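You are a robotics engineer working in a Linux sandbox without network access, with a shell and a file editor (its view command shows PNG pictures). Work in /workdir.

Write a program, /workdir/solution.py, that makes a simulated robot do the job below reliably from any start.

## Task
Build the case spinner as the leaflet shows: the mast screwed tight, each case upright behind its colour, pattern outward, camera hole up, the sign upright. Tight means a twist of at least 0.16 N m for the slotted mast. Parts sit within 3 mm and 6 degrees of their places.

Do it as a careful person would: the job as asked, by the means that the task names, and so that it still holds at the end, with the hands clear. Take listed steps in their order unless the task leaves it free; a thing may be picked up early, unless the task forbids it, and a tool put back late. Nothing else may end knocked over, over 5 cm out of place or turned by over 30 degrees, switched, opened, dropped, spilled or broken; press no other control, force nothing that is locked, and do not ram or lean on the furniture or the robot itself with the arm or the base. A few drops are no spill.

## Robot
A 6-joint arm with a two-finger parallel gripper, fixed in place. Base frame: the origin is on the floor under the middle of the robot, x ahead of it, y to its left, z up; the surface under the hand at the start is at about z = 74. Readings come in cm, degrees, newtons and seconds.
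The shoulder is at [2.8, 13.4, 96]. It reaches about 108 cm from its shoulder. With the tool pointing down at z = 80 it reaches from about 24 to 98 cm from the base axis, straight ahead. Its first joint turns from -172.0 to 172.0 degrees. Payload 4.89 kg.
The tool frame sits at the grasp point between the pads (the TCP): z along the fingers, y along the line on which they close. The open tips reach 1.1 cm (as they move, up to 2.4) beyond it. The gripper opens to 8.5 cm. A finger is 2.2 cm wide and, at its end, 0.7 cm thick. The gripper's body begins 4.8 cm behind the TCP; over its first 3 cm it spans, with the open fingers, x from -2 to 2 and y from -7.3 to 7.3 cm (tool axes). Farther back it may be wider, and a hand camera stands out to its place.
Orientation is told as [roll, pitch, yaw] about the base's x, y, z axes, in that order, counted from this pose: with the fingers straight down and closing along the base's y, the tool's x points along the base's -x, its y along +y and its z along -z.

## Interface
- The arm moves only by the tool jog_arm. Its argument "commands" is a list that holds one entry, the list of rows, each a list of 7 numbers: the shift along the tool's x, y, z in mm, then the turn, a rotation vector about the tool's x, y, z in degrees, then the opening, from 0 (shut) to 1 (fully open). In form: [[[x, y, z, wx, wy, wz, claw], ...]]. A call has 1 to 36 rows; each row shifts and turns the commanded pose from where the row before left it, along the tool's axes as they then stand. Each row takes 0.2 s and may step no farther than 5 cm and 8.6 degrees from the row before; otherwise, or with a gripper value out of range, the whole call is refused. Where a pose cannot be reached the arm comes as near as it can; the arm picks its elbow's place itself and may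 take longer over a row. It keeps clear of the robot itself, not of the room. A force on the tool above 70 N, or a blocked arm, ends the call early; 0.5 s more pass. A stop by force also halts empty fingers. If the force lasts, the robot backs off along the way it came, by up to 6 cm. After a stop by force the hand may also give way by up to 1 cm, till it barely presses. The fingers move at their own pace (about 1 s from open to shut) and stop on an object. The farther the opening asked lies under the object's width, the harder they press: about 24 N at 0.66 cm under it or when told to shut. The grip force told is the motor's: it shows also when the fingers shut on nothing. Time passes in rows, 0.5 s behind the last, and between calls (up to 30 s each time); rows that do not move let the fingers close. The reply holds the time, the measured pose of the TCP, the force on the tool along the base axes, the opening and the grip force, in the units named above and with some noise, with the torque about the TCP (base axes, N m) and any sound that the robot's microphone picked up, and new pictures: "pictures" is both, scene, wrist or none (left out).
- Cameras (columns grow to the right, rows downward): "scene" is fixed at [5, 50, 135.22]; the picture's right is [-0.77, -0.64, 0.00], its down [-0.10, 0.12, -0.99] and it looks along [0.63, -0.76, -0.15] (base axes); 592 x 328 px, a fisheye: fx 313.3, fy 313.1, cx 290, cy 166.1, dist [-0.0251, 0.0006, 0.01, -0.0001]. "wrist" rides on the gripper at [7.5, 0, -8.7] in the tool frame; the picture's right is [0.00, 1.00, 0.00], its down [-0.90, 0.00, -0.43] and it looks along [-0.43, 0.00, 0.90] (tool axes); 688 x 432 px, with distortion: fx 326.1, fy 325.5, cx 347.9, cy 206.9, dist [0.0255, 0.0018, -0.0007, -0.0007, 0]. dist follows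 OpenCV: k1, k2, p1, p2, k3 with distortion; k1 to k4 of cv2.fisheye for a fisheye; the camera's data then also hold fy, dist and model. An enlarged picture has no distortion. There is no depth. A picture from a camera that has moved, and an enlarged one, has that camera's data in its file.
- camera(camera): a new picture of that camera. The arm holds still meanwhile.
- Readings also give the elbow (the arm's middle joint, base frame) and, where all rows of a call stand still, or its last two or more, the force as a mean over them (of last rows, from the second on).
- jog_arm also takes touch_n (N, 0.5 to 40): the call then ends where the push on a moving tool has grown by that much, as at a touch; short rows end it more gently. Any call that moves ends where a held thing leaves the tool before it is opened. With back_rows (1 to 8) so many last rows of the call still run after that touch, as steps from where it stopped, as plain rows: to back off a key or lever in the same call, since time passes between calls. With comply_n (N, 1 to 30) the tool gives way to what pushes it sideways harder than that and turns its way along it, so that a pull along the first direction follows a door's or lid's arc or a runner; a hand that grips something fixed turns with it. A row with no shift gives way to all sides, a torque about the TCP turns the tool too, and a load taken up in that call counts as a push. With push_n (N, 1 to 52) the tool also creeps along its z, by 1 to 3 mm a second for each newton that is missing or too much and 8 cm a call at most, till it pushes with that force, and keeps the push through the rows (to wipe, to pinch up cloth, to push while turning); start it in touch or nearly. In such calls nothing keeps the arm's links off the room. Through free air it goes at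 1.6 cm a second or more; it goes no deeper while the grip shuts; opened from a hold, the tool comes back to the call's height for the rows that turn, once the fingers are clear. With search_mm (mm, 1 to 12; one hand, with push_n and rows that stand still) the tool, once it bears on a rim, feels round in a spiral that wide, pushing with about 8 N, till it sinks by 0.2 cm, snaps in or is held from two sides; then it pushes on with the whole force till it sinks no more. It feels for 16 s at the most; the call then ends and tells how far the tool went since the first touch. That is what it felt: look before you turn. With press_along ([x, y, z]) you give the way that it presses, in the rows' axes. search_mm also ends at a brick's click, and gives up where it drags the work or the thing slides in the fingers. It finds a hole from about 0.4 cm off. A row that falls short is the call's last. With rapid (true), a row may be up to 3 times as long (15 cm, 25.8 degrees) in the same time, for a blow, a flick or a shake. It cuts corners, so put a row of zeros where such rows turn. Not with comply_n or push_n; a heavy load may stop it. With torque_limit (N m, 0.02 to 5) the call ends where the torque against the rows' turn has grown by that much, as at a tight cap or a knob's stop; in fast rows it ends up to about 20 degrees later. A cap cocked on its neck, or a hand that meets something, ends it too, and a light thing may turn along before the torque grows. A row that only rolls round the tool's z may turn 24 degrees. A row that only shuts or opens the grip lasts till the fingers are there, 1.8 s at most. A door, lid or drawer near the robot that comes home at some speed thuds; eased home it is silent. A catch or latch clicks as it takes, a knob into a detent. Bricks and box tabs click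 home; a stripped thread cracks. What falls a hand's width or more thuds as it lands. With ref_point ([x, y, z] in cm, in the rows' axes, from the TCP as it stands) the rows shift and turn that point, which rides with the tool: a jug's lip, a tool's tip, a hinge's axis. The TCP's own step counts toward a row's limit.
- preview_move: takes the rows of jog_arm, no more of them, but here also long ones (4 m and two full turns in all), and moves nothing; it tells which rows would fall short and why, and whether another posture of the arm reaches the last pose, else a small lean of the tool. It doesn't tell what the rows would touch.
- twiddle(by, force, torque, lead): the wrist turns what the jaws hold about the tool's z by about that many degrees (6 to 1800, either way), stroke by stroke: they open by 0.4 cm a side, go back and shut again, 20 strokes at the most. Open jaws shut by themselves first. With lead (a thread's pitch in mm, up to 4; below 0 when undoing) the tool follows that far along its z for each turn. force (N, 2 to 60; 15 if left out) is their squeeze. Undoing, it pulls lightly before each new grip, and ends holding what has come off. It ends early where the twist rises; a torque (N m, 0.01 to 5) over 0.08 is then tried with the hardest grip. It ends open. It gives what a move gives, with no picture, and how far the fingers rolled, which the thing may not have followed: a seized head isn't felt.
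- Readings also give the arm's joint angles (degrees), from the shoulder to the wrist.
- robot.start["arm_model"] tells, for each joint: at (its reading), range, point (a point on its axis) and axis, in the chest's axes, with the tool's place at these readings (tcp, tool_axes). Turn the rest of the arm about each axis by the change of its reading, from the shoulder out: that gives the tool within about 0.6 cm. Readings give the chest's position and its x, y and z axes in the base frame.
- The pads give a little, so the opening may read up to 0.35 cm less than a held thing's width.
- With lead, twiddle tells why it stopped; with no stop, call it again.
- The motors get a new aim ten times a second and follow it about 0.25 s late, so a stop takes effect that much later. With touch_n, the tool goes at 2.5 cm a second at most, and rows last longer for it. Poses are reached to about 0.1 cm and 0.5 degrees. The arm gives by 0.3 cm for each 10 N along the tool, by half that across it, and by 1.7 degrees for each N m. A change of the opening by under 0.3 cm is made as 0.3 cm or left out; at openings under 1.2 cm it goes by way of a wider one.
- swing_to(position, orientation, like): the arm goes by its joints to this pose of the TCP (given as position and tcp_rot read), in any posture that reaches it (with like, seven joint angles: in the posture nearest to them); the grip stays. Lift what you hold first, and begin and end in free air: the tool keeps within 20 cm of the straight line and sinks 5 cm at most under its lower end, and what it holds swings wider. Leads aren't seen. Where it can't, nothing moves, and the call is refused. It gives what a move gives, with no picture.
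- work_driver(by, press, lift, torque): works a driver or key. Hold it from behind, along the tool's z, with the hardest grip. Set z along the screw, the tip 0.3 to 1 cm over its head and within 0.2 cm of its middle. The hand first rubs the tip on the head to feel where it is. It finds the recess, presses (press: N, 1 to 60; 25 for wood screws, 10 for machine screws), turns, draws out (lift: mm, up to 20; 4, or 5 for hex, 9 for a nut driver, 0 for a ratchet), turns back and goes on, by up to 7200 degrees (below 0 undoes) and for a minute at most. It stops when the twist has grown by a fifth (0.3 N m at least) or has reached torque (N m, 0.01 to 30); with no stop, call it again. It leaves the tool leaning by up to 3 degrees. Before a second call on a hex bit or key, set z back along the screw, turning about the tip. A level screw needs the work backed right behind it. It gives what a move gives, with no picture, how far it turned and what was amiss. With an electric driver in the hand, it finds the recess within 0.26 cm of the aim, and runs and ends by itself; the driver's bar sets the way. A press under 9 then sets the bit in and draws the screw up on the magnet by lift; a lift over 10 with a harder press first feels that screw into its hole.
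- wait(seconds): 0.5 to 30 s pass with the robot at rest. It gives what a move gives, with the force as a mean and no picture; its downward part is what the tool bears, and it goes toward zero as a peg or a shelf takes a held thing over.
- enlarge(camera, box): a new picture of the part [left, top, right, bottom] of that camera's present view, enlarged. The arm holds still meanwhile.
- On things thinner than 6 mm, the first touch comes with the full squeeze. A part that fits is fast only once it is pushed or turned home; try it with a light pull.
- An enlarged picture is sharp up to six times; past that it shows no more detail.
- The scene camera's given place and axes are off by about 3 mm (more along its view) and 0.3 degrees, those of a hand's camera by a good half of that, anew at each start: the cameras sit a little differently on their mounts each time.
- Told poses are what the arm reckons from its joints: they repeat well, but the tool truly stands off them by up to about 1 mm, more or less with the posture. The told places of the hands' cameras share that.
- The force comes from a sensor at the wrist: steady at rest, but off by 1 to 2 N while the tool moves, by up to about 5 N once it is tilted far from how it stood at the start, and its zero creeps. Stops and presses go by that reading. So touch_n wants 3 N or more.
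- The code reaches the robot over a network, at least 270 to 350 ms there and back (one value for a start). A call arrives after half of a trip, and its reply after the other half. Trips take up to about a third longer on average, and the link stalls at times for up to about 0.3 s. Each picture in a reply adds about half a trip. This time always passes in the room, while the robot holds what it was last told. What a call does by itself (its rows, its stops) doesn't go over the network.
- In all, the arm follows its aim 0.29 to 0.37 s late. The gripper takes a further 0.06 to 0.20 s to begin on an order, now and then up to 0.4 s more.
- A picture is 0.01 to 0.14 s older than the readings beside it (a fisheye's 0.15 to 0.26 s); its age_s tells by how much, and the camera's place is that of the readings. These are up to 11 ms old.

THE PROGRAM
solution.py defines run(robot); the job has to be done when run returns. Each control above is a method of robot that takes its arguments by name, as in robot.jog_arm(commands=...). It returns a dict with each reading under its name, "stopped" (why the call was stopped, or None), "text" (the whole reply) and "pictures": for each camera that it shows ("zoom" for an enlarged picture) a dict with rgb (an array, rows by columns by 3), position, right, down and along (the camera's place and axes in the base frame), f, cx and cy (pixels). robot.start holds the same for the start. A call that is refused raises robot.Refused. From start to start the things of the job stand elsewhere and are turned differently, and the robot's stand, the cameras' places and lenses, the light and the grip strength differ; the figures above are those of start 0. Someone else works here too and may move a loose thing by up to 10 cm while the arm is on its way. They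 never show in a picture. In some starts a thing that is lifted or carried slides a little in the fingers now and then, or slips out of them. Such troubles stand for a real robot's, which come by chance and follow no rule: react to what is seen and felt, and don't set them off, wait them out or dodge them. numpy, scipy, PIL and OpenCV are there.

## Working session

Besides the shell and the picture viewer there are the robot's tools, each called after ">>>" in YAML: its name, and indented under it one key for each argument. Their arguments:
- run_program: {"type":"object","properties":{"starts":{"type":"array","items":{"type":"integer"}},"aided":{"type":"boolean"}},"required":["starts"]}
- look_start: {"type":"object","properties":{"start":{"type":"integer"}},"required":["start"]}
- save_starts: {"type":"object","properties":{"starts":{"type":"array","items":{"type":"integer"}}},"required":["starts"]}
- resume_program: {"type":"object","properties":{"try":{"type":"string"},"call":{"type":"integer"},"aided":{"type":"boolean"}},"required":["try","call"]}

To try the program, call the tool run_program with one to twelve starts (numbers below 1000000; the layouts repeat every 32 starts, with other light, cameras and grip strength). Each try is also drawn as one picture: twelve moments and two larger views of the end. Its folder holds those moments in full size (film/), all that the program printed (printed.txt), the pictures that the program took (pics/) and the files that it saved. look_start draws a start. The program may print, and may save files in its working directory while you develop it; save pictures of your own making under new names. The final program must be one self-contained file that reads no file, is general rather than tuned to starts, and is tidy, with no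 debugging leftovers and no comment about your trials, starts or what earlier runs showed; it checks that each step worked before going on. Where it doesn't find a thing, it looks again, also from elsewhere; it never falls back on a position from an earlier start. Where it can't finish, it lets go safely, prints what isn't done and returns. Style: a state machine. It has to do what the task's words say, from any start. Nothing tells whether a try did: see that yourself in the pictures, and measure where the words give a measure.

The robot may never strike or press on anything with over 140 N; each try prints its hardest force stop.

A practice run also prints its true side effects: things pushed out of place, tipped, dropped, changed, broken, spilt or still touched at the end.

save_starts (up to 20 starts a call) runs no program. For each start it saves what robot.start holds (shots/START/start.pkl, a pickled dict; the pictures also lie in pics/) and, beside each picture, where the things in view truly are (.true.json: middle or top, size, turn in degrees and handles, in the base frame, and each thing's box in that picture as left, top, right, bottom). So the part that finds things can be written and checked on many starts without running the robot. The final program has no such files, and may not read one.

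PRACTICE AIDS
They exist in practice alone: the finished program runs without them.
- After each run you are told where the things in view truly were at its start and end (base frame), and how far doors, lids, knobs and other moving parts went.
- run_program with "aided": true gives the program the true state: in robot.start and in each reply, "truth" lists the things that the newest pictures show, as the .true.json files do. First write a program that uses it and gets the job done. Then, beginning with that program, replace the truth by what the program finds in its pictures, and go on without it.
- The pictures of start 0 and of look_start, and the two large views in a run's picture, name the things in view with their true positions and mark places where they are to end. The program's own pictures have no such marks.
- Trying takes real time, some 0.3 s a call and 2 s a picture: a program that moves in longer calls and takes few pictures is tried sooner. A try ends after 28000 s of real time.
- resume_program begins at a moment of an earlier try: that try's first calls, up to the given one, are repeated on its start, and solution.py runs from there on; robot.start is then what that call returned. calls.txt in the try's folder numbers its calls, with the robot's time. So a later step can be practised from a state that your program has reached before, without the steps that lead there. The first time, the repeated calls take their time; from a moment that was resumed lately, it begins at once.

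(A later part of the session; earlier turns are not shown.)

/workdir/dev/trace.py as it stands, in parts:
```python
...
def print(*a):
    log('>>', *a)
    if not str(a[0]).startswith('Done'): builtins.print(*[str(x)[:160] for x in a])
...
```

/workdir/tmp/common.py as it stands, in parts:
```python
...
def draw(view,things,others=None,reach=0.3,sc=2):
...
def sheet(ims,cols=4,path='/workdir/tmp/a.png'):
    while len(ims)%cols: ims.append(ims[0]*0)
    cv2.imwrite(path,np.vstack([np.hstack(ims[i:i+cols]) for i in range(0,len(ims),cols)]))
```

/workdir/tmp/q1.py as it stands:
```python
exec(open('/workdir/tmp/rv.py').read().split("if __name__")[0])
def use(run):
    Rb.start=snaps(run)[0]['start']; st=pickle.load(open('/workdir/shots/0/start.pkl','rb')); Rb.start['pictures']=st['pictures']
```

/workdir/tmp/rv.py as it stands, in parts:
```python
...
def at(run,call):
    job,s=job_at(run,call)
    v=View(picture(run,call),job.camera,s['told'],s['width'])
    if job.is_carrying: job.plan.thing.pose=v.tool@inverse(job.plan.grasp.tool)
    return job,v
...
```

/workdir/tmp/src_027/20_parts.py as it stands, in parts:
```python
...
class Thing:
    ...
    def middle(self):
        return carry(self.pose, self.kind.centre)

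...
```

```bash
cd /workdir && sed -i "s/| grep -v \"^CHOOSE/| sed -E \"s\/,? ?'hardest press[^']*'\/\/\" | grep -vE '^ *\\\\[[0-9]+\\\\] \\\\[\\\\]$' | grep -v \"^CHOOSE/" tmp/lg.sh && cat tmp/lg.sh && sh tmp/lg.sh 027_start163 1 4000 200 | sed -n '/plan the blue case/,$p' | head -75
```

```text
#!/bin/sh
# lg.sh RUN FROM TO : compact log
sed -n "${2:-1},${3:-200}p" /workdir/runs/$1*/log.txt | sed -E 's/ +/ /g; s/\[ /[/g; s/ \]/]/g; s/([^0-9])0\./\1./g; s/ cpu=[0-9]+//; s/jog_arm t=[0-9]+ //' | sed -E "s/,? ?'hardest press[^']*'//" | grep -vE '^ *\[[0-9]+\] \[\]$' | grep -v "^CHOOSE\|^REACH\|^CARRY\|^RELEASE\|^CHECK\|^START\|times; it has" | cut -c1-${4:-190}
 plan the blue case in its holder cost=.6 from [75.62 43.58 82.22] upright att=[-.04 -1.71 89.4] to att=[-.03 .09 60.64] tcp=[3.25 . 14.61] w=1.14 open=3.1
 fit[424] blue case SEATED s=.94 n=138 d=[-.02 -.04 -.21] r=[-.1 -.5 .1] err [-.1 .16 -.3] dyaw .4 tilt 2.8/93
 at pick: err [-.09 .08 -.09] dyaw .3 tilt 2.9/93
TAKE call=424 t=1037
 [427] p=[75.44, 40.29, 89.21] F=[1.5, -.4, -.1] w=3.1 []
 fit[428] blue case AT_HAND s=.92 n=160 d=[-.15 .02 -.01] r=[.1 -. -.5] err [-.07 .24 -.09] dyaw -.2 tilt 3.0/93
 width 1.15
LOWER call=432 t=1061
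 grip[433] w=1.15 firm .61 d=[.07 -.04 .] r=[.6 .2 1.1] | slid .66 d=[.2 -.04 .3] r=[.6 -. .9] | true [.15 -.25 .02] tilt 91
 fit[433] spinner ON_THE_POST s=.77 n=439 d=[-.01 .03 -.] r=[. . .1] err [-.18 .06 1.9] dyaw -.2 tilt .1/0
 grip[435] w=1.15 firm .55 d=[.05 -.04 .] r=[.4 .2 .9] | slid .56 d=[-.46 -.02 -.14] r=[.8 -18.4 .2] | true [.19 -.27 -.04] tilt 90
 fit[435] spinner ON_THE_POST s=.81 n=432 d=[-.01 -.04 -.] r=[-. . -.] err [-.16 .09 1.9] dyaw -.3 tilt .1/0
 [437] p=[57.86, 11.57, 93.28] F=[1.0, .0, -.5] w=1.15 []
 [438] p=[57.85, 11.58, 92.75] F=[.8, .0, 1.5] w=1.15 stopped in row 6: TOUCH []
 height .14 off=[-.13 .25]
 fit[446] spinner ON_THE_POST s=.78 n=753 d=[. .03 -.] r=[. . -.] err [-.08 .07 1.9] dyaw -.3 tilt .1/0
 fit[446] blue case SEATED SITS s=.85 n=243 d=[.09 .24 .02] r=[1. .2 -.1] err [-.04 -. -.03] dyaw -.4 tilt 3.9/93
 fit[452] spinner ON_THE_POST s=.78 n=1932 d=[. . -.] r=[-. -. -.] err [-.08 .06 1.9] dyaw -.3 tilt .1/0
 fit[452] blue case SEATED SITS s=.84 n=549 d=[.09 .2 .02] r=[.8 .1 .1] err [-.06 .01 -.03] dyaw -.2 tilt 3.7/93
 fit[452] blue case GUESSED SITS s=.84 n=547 d=[.1 .22 .02] r=[.9 .1 .1] err [-.05 .01 -.03] dyaw -.2 tilt 3.8/93
 fit[452] blue case GUESSED SITS s=.83 n=547 d=[.1 .17 -.98] r=[.9 .1 .1] err [-.05 .01 -.03] dyaw -.2 tilt 3.8/93
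 fit[452] blue case GUESSED SITS s=.46 n=599 d=[.12 .08 -1.56] r=[1. . .8] err [-.12 .03 .89] dyaw .5 tilt 3.9/93
 fit[452] blue case GUESSED SITS s=.35 n=837 d=[-.04 -.33 -1.28] r=[-.6 1. .] err [-.29 .16 3.15] dyaw -.3 tilt 2.5/93
>> Trouble in state CHECK: the blue case in its holder is not as it should be
RECOVER call=452 t=1101
REVIEW call=452 t=1101
 fit[458] spinner ON_THE_POST s=.79 n=1316 d=[.01 -.01 .] r=[-. . .1] err [-.08 .08 1.9] dyaw -.3 tilt .1/0
 plan the blue case in its holder cost=.7 from [59.14 14.41 85.67] upright att=[6.98 -8.14 61.09] to att=[8.7 -4.8 60.74] tcp=[3.39 . 14.6] w=1.14 open=3.1
 fit[462] blue case SEATED s=.84 n=156 d=[-.03 .03 -.11] r=[.1 -.2 -.2] err [.01 .04 -.12] dyaw -.8 tilt 4.2/93
 at pick: err [-.04 -.01 -.01] dyaw -.5 tilt 4.1/93
TAKE call=462 t=1120
 [465] p=[57.15, 11.72, 92.63] F=[1.0, -.4, .1] w=3.13 []
 fit[466] blue case AT_HAND s=.80 n=186 d=[-.08 .02 -.01] r=[-.1 -. -.5] err [.03 .05 -.01] dyaw -1.0 tilt 4.0/93
 width 1.15
LOWER call=469 t=1136
 grip[470] w=1.15 firm .62 d=[-.01 -.02 .] r=[1. . .8] | slid .64 d=[-.34 -.03 .01] r=[1. 1.6 .7] | true [.09 -.27 -.12] tilt 91
 fit[470] spinner ON_THE_POST s=.70 n=447 d=[-.04 -.01 -.] r=[-. -. -.1] err [-.14 .07 1.9] dyaw -.3 tilt .1/0
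 grip[472] w=1.15 firm .63 d=[-.02 -.02 .] r=[1.1 . .8] | slid .61 d=[.01 -.03 .05] r=[.9 -.2 .7] | true [.08 -.32 -.11] tilt 90
 fit[472] spinner ON_THE_POST s=.69 n=521 d=[.01 . -.] r=[-. . .] err [-.15 .07 1.9] dyaw -.3 tilt .1/0
 [474] p=[57.63, 11.56, 94.0] F=[1.5, -.3, .5] w=1.15 stopped in row 35: TOUCH []
 height 1.37 off=[-.45 .36]
 grip[475] w=1.15 firm .75 d=[-.01 -.03 .01] r=[.8 -. 1.] | slid .75 d=[.31 -.04 .41] r=[.9 -4.7 .9] | true [.04 -.31 -.08] tilt 90
 height 1.38 off=[-.44 .38]
 grip[477] w=1.15 firm .65 d=[-.02 -.02 .] r=[1.1 . 1.] | slid .65 d=[-.28 -.02 .04] r=[1. 1.2 .9] | true [.02 -.28 -.07] tilt 90
 fit[477] spinner ON_THE_POST s=.70 n=519 d=[.01 .02 -.] r=[. . .1] err [-.17 .06 1.9] dyaw -.2 tilt .1/0
 [479] p=[57.8, 11.52, 93.99] F=[.7, .2, -.7] w=1.12 stopped in row 35: TOUCH []
 height 1.34 off=[-.35 .33]
 grip[480] w=1.12 firm .74 d=[-.03 -.03 .] r=[.7 -.1 1.] | slid .75 d=[.27 -.04 .4] r=[.8 -4.6 .9] | true [.01 -.27 -.1] tilt 90
 height 1.36 off=[-.36 .35]
 grip[482] w=1.15 firm .59 d=[-.03 -.02 .] r=[1.1 -. .9] | slid .61 d=[-.28 -.02 .05] r=[1. 1.1 .9] | true [.07 -.28 -.06] tilt 90
 fit[482] spinner ON_THE_POST s=.66 n=468 d=[-.01 -.02 -.] r=[. -. .] err [-.15 .08 1.9] dyaw -.2 tilt .1/0
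 grip[484] w=1.15 firm .67 d=[-.02 -.02 .] r=[1.1 . 1.] | slid .70 d=[.07 -.03 .45] r=[1. -.9 .8] | true [.01 -.35 -.07] tilt 90
 fit[484] spinner ON_THE_POST s=.70 n=507 d=[.01 .02 -.] r=[. -. .1] err [-.17 .07 1.9] dyaw -.0 tilt .1/0
 [486] p=[57.5, 11.61, 93.66] F=[1.2, -.4, -.1] w=1.12 stopped in row 36: TOUCH []
 height 1.01 off=[-.59 .44]
 grip[487] w=1.12 firm .77 d=[-.02 -.03 .] r=[.6 -. .8] | slid .73 d=[.31 -.03 .33] r=[.8 -4.3 .9] | true [.01 -.23 -.13] tilt 90
 height 1.03 off=[-.56 .44]
 grip[489] w=1.15 firm .65 d=[-.03 -.02 .] r=[1. -. .9] | slid .68 d=[-.23 -.02 .12] r=[1. .8 .8] | true [.03 -.35 -.08] tilt 90
 fit[489] spinner ON_THE_POST s=.70 n=516 d=[. -.01 -.] r=[. . -.] err [-.17 .07 1.9] dyaw -.0 tilt .1/0
 grip[491] w=1.15 firm .64 d=[-.03 -.02 .] r=[1.1 -. .9] | slid .63 d=[.09 -.02 .7] r=[1.1 -1.2 .5] | true [.01 -.35 -.13] tilt 90
 fit[491] spinner ON_THE_POST s=.70 n=482 d=[. -.02 -.] r=[. -. .1] err [-.16 .09 1.9] dyaw .1 tilt .1/0
 [493] p=[57.53, 11.2, 94.02] F=[1.1, -.1, .7] w=1.15 stopped in row 34: TOUCH []
 height 1.35 off=[-.58 -.]
 grip[494] w=1.15 firm .74 d=[-.05 -.03 .01] r=[.8 -.1 1.] | slid .76 d=[.06 -.05 .39] r=[.8 -3.5 .8] | true [.01 -.36 -.09] tilt 90
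 height 1.37 off=[-.61 -.03]
 grip[496] w=1.15 firm .62 d=[-.04 -.01 .] r=[1.2 -.1 1.] | slid .62 d=[-.17 -.02 .15] r=[1.1 .4 .8] | true [.04 -.34 -.1] tilt 90
 fit[496] spinner ON_THE_POST s=.67 n=456 d=[-.02 .04 -.] r=[-. . -.3] err [-.16 .05 1.9] dyaw -.1 tilt .1/0
 grip[498] w=1.15 firm .61 d=[-.04 -.02 .] r=[1.1 -. .9] | slid .60 d=[.01 -.03 .72] r=[1. -.9 .4] | true [.03 -.27 -.15] tilt 91
 fit[498] spinner ON_THE_POST s=.68 n=534 d=[-. -.01 -.] r=[. -. -.] err [-.16 .06 1.9] dyaw -.2 tilt .1/0
 [500] p=[57.8, 11.9, 93.89] F=[.0, -.4, .1] w=1.12 stopped in row 35: TOUCH []
 height 1.27 off=[-.33 .76]
 grip[501] w=1.12 firm .69 d=[-.04 -.03 .] r=[.7 -.1 .9] | slid .73 d=[-.07 -.02 .31] r=[1. -2.2 .9] | true [.02 -.22 -.09] tilt 90
 height 1.27 off=[-.3 .75]
 grip[503] w=1.15 firm .62 d=[-.05 -.02 .] r=[1. -. 1.] | slid .61 d=[.01 -.01 .65] r=[1.1 -.9 .5] | true [.05 -.26 -.13] tilt 90
 fit[503] spinner ON_THE_POST s=.71 n=476 d=[-.02 -.02 -.] r=[. -. .2] err [-.13 .06 1.9] dyaw -.0 tilt .1/0
```

```bash
cd /workdir && sh tmp/lg.sh 027_start174 1 4000 200 | sed -n '/plan the green case/,$p' | grep -v "fit\[.*spinner" | head -120 | cut -c1-190
```

```text
 plan the green case in its holder cost=.5 from [75.69 -20.57 82.23] upright att=[-.03 -1.9 -89.95] to att=[-.03 .07 -.64] tcp=[-3.25 . 14.61] w=1.14 open=3.1
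 fit[248] green case SEATED s=.91 n=134 d=[.03 -.02 -.03] r=[-.1 -.2 -.1] err [-.11 -.02 -.11] dyaw -.2 tilt 2.8/93
 at pick: err [-.1 -.02 -.08] dyaw -.1 tilt 2.8/93
TAKE call=248 t=698
 [251] p=[75.53, -17.31, 89.33] F=[.1, .6, .1] w=3.16 
 fit[252] green case AT_HAND s=.91 n=199 d=[-.06 -.01 -.] r=[-. . .] err [-.11 .04 -.08] dyaw -.0 tilt 2.8/93
 width 1.12
 [256] p=[63.24, 1.6, 109.84] F=[.5, -.4, -.8] w=.0 stopped in row 24: the held thing left the tool ['heard: thud']
>> Trouble in state CARRY: the green case slipped out of the fingers
RECOVER call=256 t=721
SEARCH call=257 t=723
 missing [] cam [-.06 -.11 -.36] [-.06 .17 -.27]
REVIEW call=264 t=738
 fit[270] pink case SEATED GONE? s=.08 n=98 d=[-.09 .28 .2] r=[1.2 .6 -.6] err [-4.4 -.04 1.33] dyaw -.7 tilt 3.2/52
SEARCH call=270 t=750
 missing ['pink case'] cam [-.06 -.11 -.36] [-.06 .17 -.27]
 plan the blue case in its holder cost=.7 from [75.69 43.47 82.23] upright att=[-.03 -2.08 89.59] to att=[-.03 .07 -90.62] tcp=[3.25 . 14.61] w=1.14 open=3.1
 fit[294] blue case SEATED s=.92 n=132 d=[.01 -.03 -.17] r=[-.1 -.5 .1] err [-.12 .04 -.25] dyaw .2 tilt 2.9/93
 at pick: err [-.11 -.02 -.08] dyaw .2 tilt 2.9/93
TAKE call=294 t=813
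 [297] p=[75.47, 40.3, 89.37] F=[.1, .3, -.2] w=3.16 
 fit[298] blue case AT_HAND s=.94 n=150 d=[-.02 .01 -.] r=[-. . -.] err [-.1 -. -.09] dyaw .2 tilt 2.9/93
 width 1.16
LOWER call=303 t=842
 grip[304] w=1.16 firm .73 d=[.02 -.04 .] r=[.1 .1 .7] | slid .74 d=[-.28 -.03 .17] r=[.2 1.4 .5] | true [.01 .01 .03] tilt 91
 grip[306] w=1.16 firm .75 d=[.03 -.03 .] r=[.1 .1 .7] | slid .74 d=[-.22 -.03 .15] r=[.2 1.1 .6] | true [.05 .02 .02] tilt 91
 [308] p=[70.51, 14.59, 93.36] F=[.6, 1.0, -.5] w=1.16 
 [309] p=[70.53, 14.6, 92.86] F=[.9, .3, 1.2] w=1.16 stopped in row 6: TOUCH 
 height .09 off=[.21 -.07]
 fit[317] blue case SEATED SITS s=.89 n=234 d=[-.08 -.01 .04] r=[-.3 . -.2] err [-.14 -.03 -.02] dyaw -.0 tilt 2.8/93
>> Done: the blue case in its holder
 plan the orange case in its holder cost=.8 from [75.69 31.47 82.23] upright att=[-.01 -1.81 89.9] to att=[-.03 .07 89.18] tcp=[3.25 . 14.61] w=1.14 open=3.1
 fit[321] orange case SEATED s=.83 n=132 d=[-. -.07 -.16] r=[-.2 -.4 .2] err [-.12 .02 -.23] dyaw .2 tilt 2.9/93
 at pick: err [-.08 -.03 -.07] dyaw .1 tilt 3.1/93
TAKE call=321 t=878
 [324] p=[75.49, 28.25, 89.4] F=[.7, .8, -.2] w=3.16 
 fit[325] orange case AT_HAND s=.85 n=182 d=[.06 -.03 -.] r=[-. . .2] err [-.11 -.09 -.07] dyaw .3 tilt 3.1/93
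 width 1.16
LOWER call=329 t=903
 grip[330] w=1.16 firm .73 d=[-.01 -.02 .] r=[.3 . .8] | slid .73 d=[-.14 -.02 .11] r=[.3 .4 .7] | true [-.12 -.2 -.03] tilt 91
 grip[332] w=1.16 firm .72 d=[. -.02 .] r=[.4 . .8] | slid .73 d=[-.13 -.02 .1] r=[.4 .5 .7] | true [-.09 -.2 -.02] tilt 91
 [334] p=[58.6, 8.28, 93.46] F=[-.3, .2, -.1] w=1.16 
 [335] p=[58.62, 8.3, 92.89] F=[.4, .5, 1.4] w=1.16 stopped in row 7: TOUCH 
 height .08 off=[-.22 .06]
 fit[343] orange case SEATED SITS s=.82 n=193 d=[-.07 -.02 .04] r=[-1.4 . -.2] err [-.01 -.06 -.1] dyaw -.3 tilt 1.5/91
>> Done: the orange case in its holder
 plan DETOUR green case cost=4.8 from [58.65 -9.51 75.35] on its front att=[36.12 -26.84 -126.62] to att=[-.11 -45. -.14] tcp=[4.15 2.35 8.92] w=.2 open=2.2
 fit[347] green case SEATED s=.88 n=184 d=[-.01 -.16 -.08] r=[-.6 .1 -.4] err [-.08 .07 -.14] dyaw .2 tilt 89.4/180
 at pick: err [-.13 .01 -.05] dyaw .2 tilt 90.0/180
TAKE call=347 t=940
 [350] p=[61.28, -13.06, 77.65] F=[-.4, 1.0, .8] w=2.16 
 fit[351] green case AT_HAND s=.77 n=115 d=[-.04 .04 .07] r=[.1 .1 -.1] err [-.18 -.03 -.01] dyaw .3 tilt 90.0/180
 width .16
LOWER call=355 t=965
 grip[356] w=.16 firm .74 d=[.09 -. -.01] r=[.2 -.1 .4] | slid .75 d=[.13 -.03 -.12] r=[-.4 -.1 -.1] | true [-.05 -.08 .14] tilt 90
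 [358] p=[73.75, -4.43, 85.79] F=[1.9, .8, 3.2] w=.16 stopped in row 28: TOUCH 
 height 2.17 off=[.05 -.07]
 grip[359] w=.16 firm .71 d=[-.02 .05 -.01] r=[1.3 .3 .5] | slid .73 d=[-.07 -.03 -.25] r=[-.1 1.3 -.2] | true [-.09 -.01 .1] tilt 91
 height 2.17 off=[.11 -.07]
 grip[361] w=.16 firm .74 d=[.13 .02 -.01] r=[.4 .2 .2] | slid .74 d=[.11 -.01 -.1] r=[-. .5 -.] | true [-.03 -.01 .13] tilt 91
 [363] p=[73.69, -4.29, 86.06] F=[1.4, 1.0, 2.5] w=.16 stopped in row 28: TOUCH 
 height 2.43 off=[.05 .06]
 grip[364] w=.16 firm .75 d=[.18 .01 .] r=[.4 .4 .] | slid .75 d=[.14 -.01 -.06] r=[.1 .8 -.1] | true [-.08 -.04 .05] tilt 91
 height 2.44 off=[.05 .05]
 grip[366] w=.16 firm .75 d=[.13 .03 -.01] r=[.4 .3 .3] | slid .75 d=[.11 -.01 -.11] r=[-.1 .8 -.] | true [-. -.05 .07] tilt 91
 grip[368] w=.16 firm .75 d=[.14 .02 -.01] r=[.4 .3 .2] | slid .74 d=[.09 -.04 -.15] r=[-.5 1. -.2] | true [-.08 -.05 .1] tilt 91
 [370] p=[73.99, -4.39, 85.81] F=[2.2, .7, 2.3] w=.16 stopped in row 29: TOUCH 
 height 2.22 off=[.32 -.03]
 grip[371] w=.16 firm .70 d=[.14 .1 -.01] r=[1.5 .8 -.1] | slid .73 d=[-.15 . -.19] r=[.3 3. .3] | true [-.06 -.02 .08] tilt 92
 height 2.18 off=[.34 -.06]
 grip[373] w=.16 firm .73 d=[.2 .04 -.] r=[.6 .7 .] | slid .75 d=[.07 -.01 -.12] r=[-. 2. -.1] | true [-.06 -.03 .08] tilt 92
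 grip[375] w=.16 firm .74 d=[.2 .04 -.] r=[.6 .7 .1] | slid .74 d=[.07 -. -.12] r=[-. 2. -.1] | true [-.02 .04 .11] tilt 92
 [377] p=[73.5, -4.39, 86.04] F=[1.9, .7, 3.2] w=.16 stopped in row 28: TOUCH 
 height 2.38 off=[-.02 .1]
 grip[378] w=.16 firm .75 d=[.2 .05 -.] r=[1.2 .8 -.4] | slid .73 d=[.05 -.02 -.17] r=[.1 2.4 -.6] | true [-.03 -.01 .07] tilt 92
 height 2.40 off=[-.03 .14]
 grip[380] w=.16 firm .74 d=[.2 .06 -.] r=[.8 .7 .1] | slid .74 d=[.05 -.01 -.15] r=[-. 2.2 -.] | true [.05 -.01 .07] tilt 92
 grip[382] w=.16 firm .75 d=[.2 .05 -.] r=[.7 .7 .1] | slid .75 d=[.05 -.01 -.13] r=[-. 2.1 -.] | true [-. .02 .09] tilt 92
 [384] p=[74.08, -4.39, 85.81] F=[2.1, .3, 2.0] w=.16 stopped in row 30: TOUCH 
 height 2.17 off=[.6 .12]
 grip[385] w=.16 firm .68 d=[.34 .11 .] r=[2.1 1.3 -1.] | slid .76 d=[-.16 -. -.29] r=[.6 4.5 -.3] | true [-.06 -.07 .03] tilt 93
 height 2.15 off=[.58 .08]
 grip[387] w=.16 firm .70 d=[.27 .07 .01] r=[1. 1. -.1] | slid .73 d=[-.01 -.01 -.16] r=[.1 3.6 .] | true [.01 -. .08] tilt 93
 grip[389] w=.16 firm .71 d=[.28 .07 .01] r=[.9 1.1 -.1] | slid .75 d=[. -.01 -.15] r=[. 3.5 -.] | true [.01 -.06 .12] tilt 93
 [391] p=[73.51, -4.41, 86.11] F=[1.7, .2, 2.8] w=.16 stopped in row 28: TOUCH 
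 height 2.43 off=[-.08 .13]
 grip[392] w=.16 firm .69 d=[.27 .07 .01] r=[1.3 1.1 -.3] | slid .76 d=[-.05 -.01 -.14] r=[.3 3.9 -.1] | true [-.07 .03 .02] tilt 93
 height 2.43 off=[-.07 .11]
 grip[394] w=.16 firm .71 d=[.27 .07 .01] r=[1. 1.1 -.1] | slid .73 d=[-. -.01 -.15] r=[. 3.6 -.] | true [-.01 .01 .1] tilt 93
 grip[396] w=.16 firm .71 d=[.27 .07 .01] r=[.9 1.1 -.1] | slid .75 d=[-. -.01 -.15] r=[-. 3.5 .] | true [.03 -.02 .04] tilt 93
 [398] p=[74.3, -4.37, 85.8] F=[2.2, .6, 2.6] w=.16 stopped in row 29: TOUCH 
 height 2.14 off=[.74 .15]
 grip[399] w=.16 firm .61 d=[.42 .13 .01] r=[2.2 1.5 -1.3] | SLID .76 d=[-.18 -.02 -.29] r=[.3 5.6 -.2] | true [-.07 .02 .02] tilt 95
 height 2.29 off=[-.24 .02]
>> Trouble in state LOWER: the green case does not go into its place
RECOVER call=400 t=1053
LOWER call=402 t=1068
 grip[403] w=.16 firm .67 d=[-.11 -.09 .03] r=[-2.7 -.4 -1.3] | slid .74 d=[.03 .02 .46] r=[-.7 -2.8 -.2] | true [-.32 -.02 .51] tilt 178
 grip[405] w=.16 firm .70 d=[-.13 -.09 .03] r=[-2.7 -.4 -1.4] | slid .72 d=[.02 .04 .49] r=[-.4 -2.9 -.1] | true [-.3 .01 .54] tilt 178
 [407] p=[59.3, 37.86, 78.02] F=[1.9, -.8, -.1] w=.16 stopped in row 36: TOUCH 
 height .75 off=[.06 -.05]
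REVIEW call=410 t=1085
 plan DETOUR green case cost=4.6 from [60.44 33.54 75.36] on its front att=[-17.5 30.31 30.] to att=[-.14 -55. -.14] tcp=[-4.15 2.48 8.58] w=.2 open=2.2
 fit[421] green case SEATED s=.88 n=174 d=[-.05 .13 .02] r=[.7 .2 -.3] err [-.14 -.14 -.01] dyaw .5 tilt 90.7/180
 at pick: err [-.17 -.13 -.05] dyaw .3 tilt 90.0/180
TAKE call=421 t=1108
 [424] p=[63.48, 30.36, 77.76] F=[1.8, -.8, .0] w=2.24 
 fit[425] green case AT_HAND s=.70 n=123 d=[.01 .01 -.09] r=[. . .] err [-.26 -.16 -.05] dyaw .3 tilt 90.0/180
 width .16
LOWER call=429 t=1140
 grip[430] w=.16 firm .60 d=[-.05 -.04 -.03] r=[-1.2 -.1 -.6] | SLID .71 d=[.01 .01 -.27] r=[. -.2 -.] | true [-.18 .1 -.03] tilt 90
 [432] p=[73.66, -12.67, 85.4] F=[2.6, .0, 3.3] w=.16 stopped in row 29: TOUCH 
 height 2.10 off=[-.06 .01]
 grip[433] w=.16 firm .67 d=[.02 -.02 -.] r=[-.5 .3 .3] | slid .72 d=[-.1 .01 -.04] r=[-.1 1.4 .2] | true [-.18 .12 .17] tilt 91
 height 2.12 off=[-.07 .]
 grip[435] w=.16 firm .73 d=[.04 .01 .01] r=[-.2 .3 .1] | slid .74 d=[-.02 -.01 .06] r=[-.4 .7 -.1] | true [-.11 .05 .23] tilt 91
 [437] p=[73.71, -12.71, 85.45] F=[2.1, .2, 3.2] w=.16 stopped in row 29: TOUCH 
 height 2.14 off=[-.06 -.04]
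 grip[438] w=.16 firm .70 d=[.05 -. .] r=[-.3 .3 .4] | slid .72 d=[-. .01 .03] r=[-.3 .9 .3] | true [-.18 .06 .19] tilt 91
 height 2.13 off=[-.04 -.01]
```

```bash
cd /workdir && OMP_NUM_THREADS=1 python - <<'E'
exec(open('/workdir/tmp/q1.py').read())
run='027_start174'; use(run)
ims=[]
for c in (270,356,359,433):
    job,v=at(run,c)
    T=[t for t in job.world.things if not t.is_lost]
    im=draw(v,T,T,sc=1); cv2.putText(im,str(c),(5,20),0,0.6,(0,255,255),2); ims.append(im)
sheet(ims,2)
print([(t.kind.name,t.middle.round(1).tolist()) for t in job.world.things if 'rack' in t.kind.name or 'case' in t.kind.name], job.plan.goal.round(2))
E
```

```text
[('blue case', [70.5, 11.3, 85.6]), ('rack', [75.9, 43.5, 76.0]), ('rack', [75.9, -8.5, 76.0]), ('orange case', [58.3, 11.6, 85.7]), ('rack', [75.9, 31.5, 76.0]), ('rack', [75.9, -20.6, 76.0]), ('rack', [67.9, -16.6, 75.5]), ('green case', [75.8, -8.5, 84.4])] [[ 0.   -1.    0.   75.89]
 [ 1.    0.    0.   -8.54]
 [ 0.    0.    1.   74.78]
 [ 0.    0.    0.    1.  ]]
```

View /workdir/tmp/a.png

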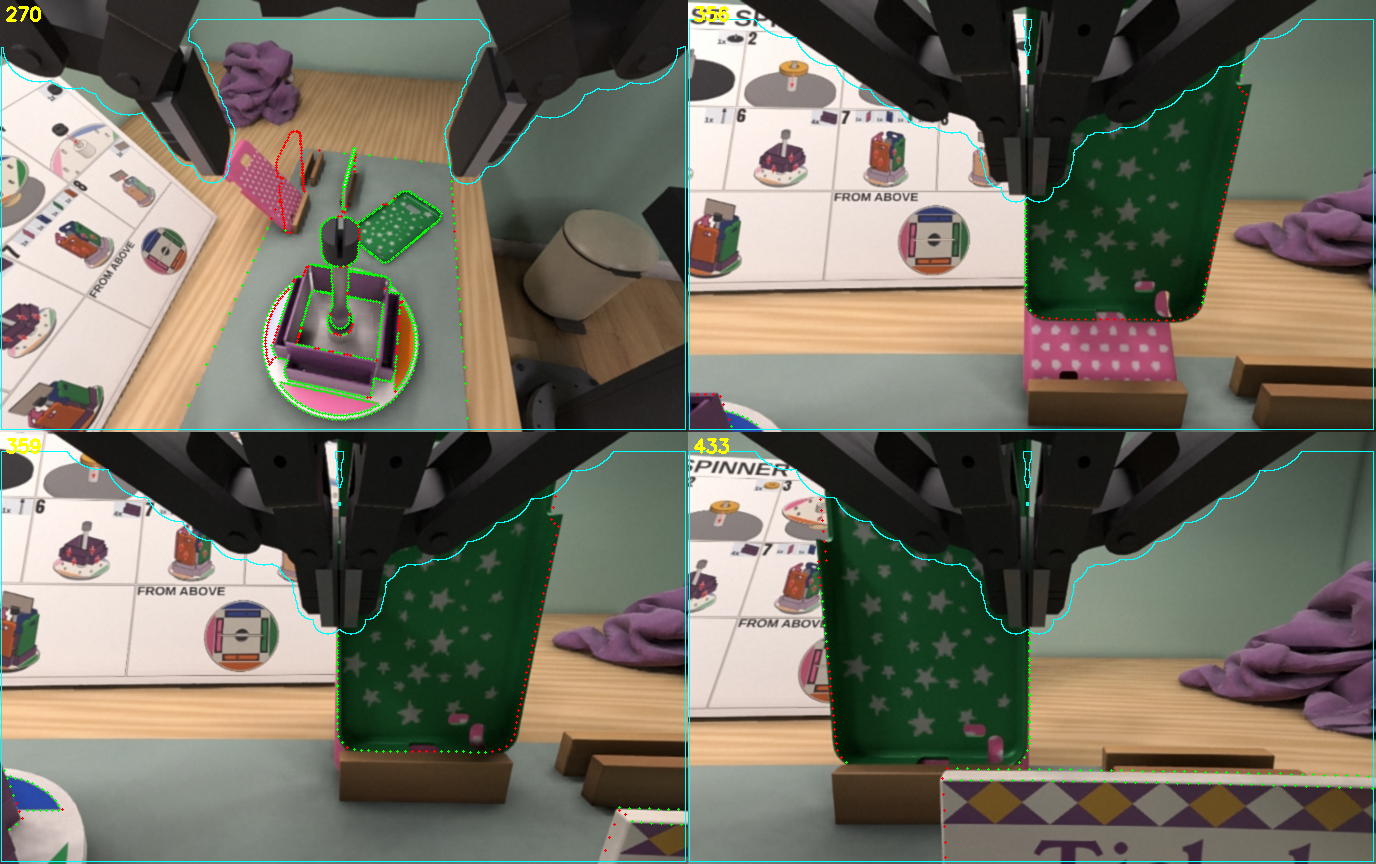

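```bash
cd /workdir && for f in runs/01[5-9]_start*/log.txt runs/02*_start*/log.txt; do n=$(grep -c "slipped out" $f); [ $n -gt 0 ] && echo $(dirname $f | sed 's/runs\///') $(awk '/  plan /{p=$0} /slipped out/{match(p,/w=[0-9.]+/); w=substr(p,RSTART,RLENGTH); d=(p ~ /DETOUR/)?"D":""; sub(/.*: the /,""); sub(/ slipped.*/,""); printf "%s(%s%s) ", $0, d, w}' $f); done; ls runs | cut -c1-3 | uniq -c | tr '\n' ' '
```

```text
015_start112 blue case(w=1.14)
017_start130 blue case(w=1.14)
017_start155 holder(w=0.3) blue case(w=1.14)
027_start174 green case(w=1.14) green case(Dw=0.2) green case(Dw=0.2)
027_start181 ring(w=4.8)
027_start184 holder(w=1.89)
027_start187 holder(w=0.3)
027_start189 holder(w=0.3) holder(w=0.3)
      1 002       1 004       1 005       1 006       1 007       3 008       1 009      12 011       4 012       6 013      10 014       8 015       1 016       8 017       1 019       1 020       1 021       1 022       1 023       1 024       1 025       1 026      12 027 
```

```bash
cd /workdir && cat src/40_sight.py
```

```text
# --------------------------------------------------------------------------
# Seeing
# --------------------------------------------------------------------------

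# Hue range, and the chroma at which a pixel begins to count, both taken against the mat's colour.
HUES = {'blue': (80, 135, 0.2), 'green': (-168, -120, 0.17), 'orange': (-70, -16, 0.5), 'pink': (-5, 35, 0.26),
        'purple': (2, 56, 0.2), 'wood': (-58, -25, 0.22), 'yellow': (-85, -51, 0.33)}


def log_colours(rgb):
    """Red and blue against green, and the brightness, as logarithms."""
    levels = np.log(rgb + 4.0)
    return levels[..., 0] - levels[..., 1], levels[..., 2] - levels[..., 1], levels.max(-1)


def sample(image, pixels):
    pixels = pixels.astype(np.float32)
    return cv2.remap(image, pixels[..., 0], pixels[..., 1], cv2.INTER_LINEAR, borderMode=cv2.BORDER_CONSTANT)


def told_place(picture):
    axes = np.array([picture['right'], picture['down'], picture['along']]).T
    return pose(Rotation.from_matrix(axes).as_matrix(), picture['position'])


class Camera:
    """The hand camera: its told place on the tool, how far it truly sits off that, and the mat's colour in it."""

    def __init__(self, picture, tool):
        self.mount = inverse(tool) @ told_place(picture)
        self.error = np.eye(4)
        self.tint = None

    def learn_tint(self, view):
        """Takes the commonest dull colour on the table in front of the robot for the mat's."""
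        spots = np.mgrid[45:95, -30:50, TABLE_TOP:TABLE_TOP + 1].reshape(3, -1).T
        pixels = view.project(spots)
        red, blue, _ = log_colours(sample(view.rgb, pixels[None, view.shows(pixels)])[0])
        counts, reds, blues = np.histogram2d(red, blue, 30, [(-0.3, 0.1), (-0.3, 0.2)])
        i, j = np.unravel_index(cv2.blur(counts, (3, 3)).argmax(), counts.shape)
        alike = np.hypot(red - reds[i:i + 2].mean(), blue - blues[j:j + 2].mean()) < 0.04
        self.tint = np.median(red[alike]), np.median(blue[alike])

    def learn_mount(self, views):
        """Parts the told place on the tool from the steady offset between the arm's and the camera's readings."""
        terms = np.vstack([np.hstack([view.reading[:3, :3], np.eye(3)]) for view in views])
        offsets = np.hstack([(view.told - view.reading)[:3, 3] for view in views])
        turns = Rotation.from_matrix([view.reading[:3, :3].T @ view.told[:3, :3] for view in views])
        self.mount = pose(turns.mean().as_matrix(), np.linalg.lstsq(terms, offsets, rcond=None)[0][:3])


class View:
    """One picture of the hand camera."""

    def __init__(self, picture, camera, reading, width):
        self.camera, self.reading, self.told = camera, reading, told_place(picture)
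        self.rgb = cv2.GaussianBlur(picture['rgb'].astype(np.float32), (0, 0), 0.6)
        self.focal = np.array([picture['f'], picture.get('fy', picture['f'])])
        self.centre = np.array([picture['cx'], picture['cy']])
        self.bulge = picture.get('dist', np.zeros(4))[:4]
        self.maps = {}
        clear = np.zeros(self.rgb.shape[:2], np.uint8)
        clear[2:int(0.955 * len(clear)), 2:-2] = 1
        fingers = hand_balls(round(min(FULL_OPENING, width), 1))
        fingers = fingers[(fingers[:, 2] > -9) & (fingers[:, 0] < 3)]
        centres = carry(self.tool, fingers[:, :3])
        depths = carry(inverse(self.eye), centres)[:, 2]
        for pixel, depth, radius in zip(self.project(centres), depths, fingers[:, 3]):
            if depth > 2:
                cv2.circle(clear, tuple(map(int, pixel)), int(self.focal[0] * (radius + 0.27) / depth), 0, -1)
        self.clear = clear

    @property
    def eye(self):
        return self.told @ self.camera.error

    @property
    def tool(self):
        return self.told @ inverse(self.camera.mount)

    def project(self, points):
        local = carry(inverse(self.eye), points)
        flat = np.clip(local[..., :2] / np.maximum(local[..., 2:], 1e-3), -4, 4)
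        x, y = flat[..., 0], flat[..., 1]
        k1, k2, p1, p2 = self.bulge
        square = x * x + y * y
        gain = 1 + square * (k1 + k2 * square) + 2 * (p1 * y + p2 * x)
        return np.stack([x * gain + p2 * square, y * gain + p1 * square], -1) * self.focal + self.centre

    def shows(self, pixels):
        """Which pixels lie in the picture and are not covered by the fingers."""
        height, width = self.clear.shape
        return self.clear[np.clip(pixels[..., 1], 0, height - 1).astype(int),
                          np.clip(pixels[..., 0], 0, width - 1).astype(int)] > 0

    def paint(self, name):
        """How much each pixel looks like a paint, from 0 to 1."""
        if not self.maps:
            red, blue, light = log_colours(cv2.GaussianBlur(self.rgb, (0, 0), 0.6))
            red, blue = red - self.camera.tint[0], blue - self.camera.tint[1]
            chroma = np.hypot(red, blue)
            on_mat = light[(chroma < 0.03) & (self.clear > 0)]
            light = light - (np.percentile(on_mat, 60) if len(on_mat) > 2000 else np.percentile(light, 55))
            self.maps = {'hue': np.degrees(np.arctan2(blue, red)), 'chroma': chroma, 'light': light,
                         'grey': 0.77 * red + 0.64 * blue, 'warm': 0.64 * red - 0.77 * blue}
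        if name not in self.maps:
            self.maps[name] = self.likeness(name, *(self.maps[key] for key in ('hue', 'chroma', 'light', 'grey', 'warm')))
        return self.maps[name]

    @staticmethod
    def likeness(name, hue, chroma, light, grey, warm):
        if name in HUES:
            low, high, least = HUES[name]
            return ramp(hue, low - 4, low + 4) * ramp(-hue, -high - 4, -high + 4) * ramp(chroma, least, least + 0.15)
        dull = ramp(-chroma, -0.32, -0.22)
        if name == 'mat':
            return ramp(-chroma, -0.08, -0.04) * ramp(light, -1.2, -0.8)
        if name == 'white':
            return dull * ramp(light, -0.05, 0.25) * np.maximum(ramp(chroma, 0.03, 0.07), ramp(light, 0.25, 0.35))
        if name == 'paper':
            return dull * ramp(chroma, 0.05, 0.09) * ramp(light, -1.1, -0.8)
        if name == 'gleam':
            return dull * ramp(grey, 0.02, 0.08)
        if name == 'metal':
            return dull * np.maximum(ramp(np.abs(light), 0.12, 0.35), ramp(chroma, 0.03, 0.07))
        neutral = ramp(grey, 0.04, 0.09) * ramp(-np.abs(warm), -0.14, -0.07) * ramp(-light, -0.2, 0.05)
        return dull * np.maximum(neutral, ramp(-light, 0.9, 1.3))


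def first_hits(things, eye, rays):
    """For each ray: how far it goes, and the paint that it meets."""
    depths, paints = np.full(len(rays), np.inf), np.full(len(rays), None)

    def passing(centre, radius, directions):
        return centre @ centre - np.maximum(directions @ centre, 0) ** 2 < radius ** 2

    for thing in things:
        if not passing(thing.middle - eye, thing.kind.radius, rays).any():
            continue
        local_eye, local_rays = carry(inverse(thing.pose), eye), rays @ thing.pose[:3, :3]
        for solid in thing.kind.looks(thing.pose):
            near = np.flatnonzero(passing(solid.centre - local_eye, solid.radius, local_rays))
            if len(near):
                entries = solid.entry(local_eye, local_rays[near])
                is_first = entries < depths[near]
                depths[near[is_first]], paints[near[is_first]] = entries[is_first], solid.paint
    return depths, paints


def outline(thing, view, others):
    """Points on the visible outlines of a thing's painted solids, with outward normals in the picture and paints."""
    eye = view.eye
    points, tangents, paints = [], [], []
    for solid in thing.kind.looks(thing.pose):
        corners = carry(thing.pose, solid.points)
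        if solid.paint is None or ((corners - eye[:3, 3]) @ eye[:3, 2]).min() < 2:
            continue
        local = carry(inverse(eye), corners)
        flat = local[:, :2] / local[:, 2:] * view.focal
        loop = cv2.convexHull(flat.astype(np.float32), returnPoints=False)[:, 0]
        after = np.roll(loop, -1)
        lengths = np.linalg.norm(flat[after] - flat[loop], axis=1)
        ends = np.cumsum(lengths)
        marks = np.arange(1.0, ends[-1], max(3.0, ends[-1] / 110))
        side = np.searchsorted(ends, marks)
        steps = (corners[after] - corners[loop])[side]
        points.append(corners[after][side] - steps * ((ends[side] - marks) / lengths[side])[:, None])
        tangents.append(unit(steps))
        paints += [solid.paint] * len(marks)
    if not paints:
        return np.zeros((0, 3)), np.zeros((0, 2)), np.array([], object)
    points, tangents, paints = np.vstack(points), np.vstack(tangents), np.array(paints, object)
    pixels = view.project(points)
    along = unit(view.project(points + 0.02 * tangents) - pixels)
    normals = np.stack([along[:, 1], -along[:, 0]], -1)
    keep = view.shows(pixels + 3 * normals) & view.shows(pixels - 3 * normals)
    points, tangents, normals, paints = points[keep], tangents[keep], normals[keep], paints[keep]
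    reach = np.linalg.norm(points - eye[:3, 3], axis=1)
    rays = (points - eye[:3, 3]) / reach[:, None]
    outward = unit(np.cross(tangents, rays)) / view.focal[0]
    depths, met = first_hits([thing, *others], eye[:3, 3], unit(np.vstack([rays + k * outward for k in (-1.0, 0.3, 2.5)])))
    (inner, _, outer), (inner_paint, near_paint, outer_paint) = np.split(depths, 3), np.split(met, 3)
    keep = ((inner_paint == paints) & (inner > reach - 2 * thing.kind.radius)
            & (near_paint != paints) & (outer_paint != paints) & (outer > reach - 0.5))
    return points[keep], normals[keep], paints[keep]


def find_edges(view, pixels, normals, paints, radius):
    """Along each normal: the offset of the likeliest border of the paint, and how clear it is from 0 to 1."""
    offsets = np.arange(-radius - 3, radius + 4)
    lines = pixels[:, None] + offsets[None, :, None] * normals[:, None]
    aside = normals[:, None, ::-1] * (1, -1)
    colours = sum(sample(view.rgb, lines + step * aside) for step in (-1, 0, 1)) / 3
    likeness = np.zeros(lines.shape[:2])
    for paint in set(paints):
        likeness[paints == paint] = sample(view.paint(paint), lines[paints == paint])
    colours[paints == 'gleam'] = 100 + 60 * likeness[paints == 'gleam', :, None]
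    slope = np.linalg.norm(colours[:, 4:-2] - colours[:, 2:-4], axis=-1)
    contrast = slope / (colours[:, 3:-3].mean(-1) + 25)
    inside = np.maximum(likeness[:, 1:-5], likeness[:, 2:-4])
    outside = np.minimum(likeness[:, 5:-1], likeness[:, 6:])
    border = np.where((paints == 'metal')[:, None], 0.25 + 0.5 * inside, (0.2 + 0.8 * inside) * (1 - 0.9 * outside))
    clarity = ramp(contrast, 0.03, 0.16) * border
    clarity[:, 1:-1] *= (slope[:, 1:-1] >= slope[:, :-2]) & (slope[:, 1:-1] >= slope[:, 2:])
    clarity[:, [0, -1]] = 0
    clarity *= view.shows(lines[:, 3:-3])
    appeal = clarity * np.sqrt(np.minimum(contrast, 0.6)) * np.exp(-0.7 * (offsets[3:-3] / radius) ** 2)
    rows, best = np.arange(len(pixels)), np.clip(appeal.argmax(1), 1, 2 * radius - 1)
    before, peak, after = (slope[rows, best + step] for step in (-1, 0, 1))
    return best - radius + np.clip(0.5 * (after - before) / (2 * peak - before - after + 1e-6), -0.5, 0.5), clarity[rows, best]


class Match:
    """The outline of a thing in one view, paired with the edges found near it."""

    def __init__(self, thing, view, others, reach):
        self.thing, self.view = thing, view
        points, self.normals, paints = outline(thing, view, others)
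        self.points = carry(inverse(thing.pose), points)
        self.scale = view.focal[0] / max(5.0, math.dist(thing.middle, view.eye[:3, 3]))
        self.play = 0.17 * self.scale * (paints == 'gleam')     # a gleam's width varies
        self.radius = int(np.clip(reach * self.scale, 3, 30) + self.play.max(initial=0))
        self.edges, self.clarity = view.project(points), np.zeros(len(points))
        if len(points):
            offsets, self.clarity = find_edges(view, self.edges, self.normals, paints, self.radius)
            self.edges = self.edges + offsets[:, None] * self.normals

    def misses(self):
        return ((self.edges - self.view.project(carry(self.thing.pose, self.points))) * self.normals).sum(1)

    def hits(self):
        return ramp(self.clarity, 0.12, 0.35) * ramp(self.play - np.abs(self.misses()), -1.4 - 0.05 * self.scale, -0.7)

    def equations(self, slack):
        """Weighted misses, and how they change as the thing and as the camera is shifted and turned."""
        eye, points, misses = self.view.eye, carry(self.thing.pose, self.points), self.misses()
        local = carry(inverse(eye), points)
        pull = np.c_[self.normals, -(self.normals * local[:, :2]).sum(1) / local[:, 2]] * self.view.focal[0] / local[:, 2:]
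        in_room = pull @ eye[:3, :3].T
        by_thing = np.c_[in_room, np.radians(np.cross(points - self.thing.middle, in_room))]
        by_camera = -np.c_[pull, np.radians(np.cross(local, pull))]
        leeway = max(0.8, slack * self.radius) + 2 * self.play
        weights = np.sqrt(self.clarity * min(1.0, 40 / len(points))) / (1 + (misses / leeway) ** 2) / (1 + self.play)
        return misses * weights, by_thing * weights[:, None], by_camera * weights[:, None]


def stiffness_of(thing, spread, frame):
    """How firmly a thing's middle is tied to its pose, if that may be off by a spread of shifts and turns in a frame."""
    frame = shift(*thing.middle) if frame is None else frame
    into_frame = np.kron(np.eye(2), frame[:3, :3].T)
    into_frame[:3, 3:] = frame[:3, :3].T @ np.radians(np.cross(np.eye(3), frame[:3, 3] - thing.middle)).T
    stiffness = into_frame.T @ np.diag(1 / np.square(spread)) @ into_frame
    if thing.kind.period == 0:
        stiffness[3:, 3:] += 1e4 * np.outer(thing.pose[:3, 2], thing.pose[:3, 2])
    return stiffness


def adjust(things, views, others, spread, frame=None, reaches=(1.2, 0.6, 0.3, 0.15), camera=None):
    """Moves things, and a camera if one is given, until their outlines lie on the edges in the views."""
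    stiffness = [stiffness_of(thing, spread, frame) for thing in things]
    if camera:
        stiffness.append(np.diag(1 / np.square([0.2, 0.2, 0.4, 0.25, 0.25, 0.25])))
    prior = block_diag(*stiffness)
    moved, matches = np.zeros(len(prior)), []
    for reach in reaches:
        matches = [Match(thing, view, [other for other in others if other is not thing], reach)
                   for thing in things for view in views]
        matches = [match for match in matches if len(match.points) >= 4]
        for slack in (1.0, 0.5, 0.25):
            normal, right = prior.copy(), -prior @ moved
            for match in matches:
                misses, by_thing, by_camera = match.equations(slack)
                terms, first = np.zeros((len(misses), len(prior))), 6 * things.index(match.thing)
                terms[:, first:first + 6] = by_thing
                if camera:
                    terms[:, -6:] = by_camera
                normal += terms.T @ terms
                right += terms.T @ misses
            step = np.linalg.solve(normal, right)
            moved += step
            for thing, six in zip(things, step.reshape(-1, 6)):
                thing.pose = shift(*thing.middle) @ screw(six) @ shift(*-thing.middle) @ thing.pose
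            if camera:
                camera.error = camera.error @ screw(step[-6:])
    return matches


class Fit:
    """A thing fitted to views, and how well they bear it out: as a whole, and with its four sides counting alike."""

    def __init__(self, thing, views, others, spread, **options):
        self.thing = Thing(thing.kind, thing.pose)
        matches = adjust([self.thing], views, [other for other in others if other is not thing], spread, **options)
        self.pose = self.thing.pose
        hits = np.hstack([[], *(match.hits() for match in matches)])
        sides = np.hstack([[], *(np.arctan2(*match.normals.T) for match in matches)])
        sides = np.round(sides / (math.pi / 2)) % 4
        self.count = len(hits)
        self.support = hits.sum() / (self.count + 8)
        self.is_refuted = self.count > 30 and self.support < 0.25
        self.all_round = np.mean([(hits[sides == side].sum() + 1) / ((sides == side).sum() + 2) for side in range(4)])


class Hull:
    """How well the views agree that a paint fills the space over an area of the table."""
    PITCH = 0.5

    def __init__(self, views, low, high, floor, screens):
        self.views, self.layers = views, {}
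        self.open = [view.clear.astype(np.float32) for view in views]
        for (view, mask), thing in itertools.product(zip(views, self.open), screens):
            for solid in thing.kind.solids:
                corners = carry(thing.pose, solid.points)
                if carry(inverse(view.eye), corners)[:, 2].min() > 2:
                    cv2.fillConvexPoly(mask, cv2.convexHull(view.project(corners).round().astype(np.int32)), 0)
        x, y = np.mgrid[low[0]:high[0]:self.PITCH, low[1]:high[1]:self.PITCH]
        self.ground = np.stack([x, y, floor(x, y)], -1)

    def layer(self, paint, height):
        key = paint, round(height, 1)
        if key not in self.layers:
            total, count = 0.0, 0.0
            for view, mask in zip(self.views, self.open):
                pixels = view.project(self.ground + height * UP)
                shown = sample(mask, pixels)
                total, count = total + shown * sample(view.paint(paint), pixels), count + shown
            self.layers[key] = ((total / np.maximum(count, 1)) ** 2).astype(np.float32)
        return self.layers[key]

    def scores(self, kind, placed):
        """For each spot: how well the part, placed over it like this, fills the hull and ends where that ends."""
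        painted = [solid for solid in kind.looks(placed) if solid.paint]
        heights = carry(placed, np.vstack([solid.points for solid in painted]))[:, 2]
        low, high = heights.min(), heights.max()
        levels = [high - 0.1] if high - low < 1.3 else np.linspace(low + 0.4, high - 0.15, min(5, 2 + int((high - low) / 3)))
        size = math.ceil((kind.radius + 1.5) / self.PITCH)
        x, y = np.mgrid[-size:size + 1, -size:size + 1] * self.PITCH
        total, count = 0.0, 0
        for level in levels:
            spots = carry(inverse(placed), np.stack([x, y, 0 * x + level], -1))
            paints = np.full(x.shape, None)
            for solid in painted:
                paints[(spots @ solid.planes[:, :3].T + solid.planes[:, 3]).max(-1) < 0.18] = solid.paint
            for paint in set(paints.flat) - {None}:
                inside = (paints == paint).astype(np.uint8)
                rim = cv2.dilate(inside, np.ones((7, 7), np.uint8)) - cv2.dilate(inside, np.ones((3, 3), np.uint8))
                weight = 0.3 if paint == 'metal' else 1.0
                template = weight * (inside / inside.sum() - 0.8 * rim / rim.sum())
                total = total + cv2.filter2D(self.layer(paint, level), -1, template, borderType=cv2.BORDER_CONSTANT)
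                count += weight
        return total / count

    def guesses(self, kind, rest, most):
        """The likeliest poses of a part that rests in a given way."""
        found = []
        for yaw in np.arange(0, max(kind.period, 1) if rest == 'upright' else 360, min(15.0, 90 / kind.radius)):
            scores = self.scores(kind, turn(z=yaw) @ kind.rests[rest])
            is_peak = (scores >= cv2.dilate(scores, np.ones((9, 9), np.uint8))) & (scores > 0.15)
            found += [(score, yaw, spot) for score, spot in zip(scores[is_peak], self.ground[is_peak])]
        kept = []
        for score, yaw, spot in sorted(found, key=lambda guess: -guess[0]):
            if len(kept) < most and not any(abs(wrap(yaw - y)) < 50 and math.dist(spot, s) < 3.5 for y, s in kept):
                kept.append((yaw, spot))
        return [shift(*spot) @ turn(z=yaw) @ kind.rests[rest] for yaw, spot in kept]


def slot_heading(view, top):
    """The direction of the slot across the mast's top: along it the brightness changes least."""
    along, across = np.mgrid[-1:1:81j, -0.9:0.9:91j]
    spots, light = np.stack([along, across, 0 * along], -1), np.log(view.rgb.mean(-1) + 10)
    headings = np.arange(0, 180, 0.25)
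    profiles = [sample(light, view.project(carry(top @ turn(z=angle), spots))).mean(0) for angle in headings]
    strengths = np.square(np.diff(profiles)).sum(1)
    best = headings[strengths.argmax()]
    offsets = wrap(2 * (headings - best)) / 2
    weights = np.maximum(strengths - 0.7 * strengths.max(), 0) * (np.abs(offsets) < 20)
    if strengths.max() < 3 * np.median(strengths):
        raise Trouble("the mast's slot cannot be made out")
    return best + weights @ offsets / weights.sum()
```

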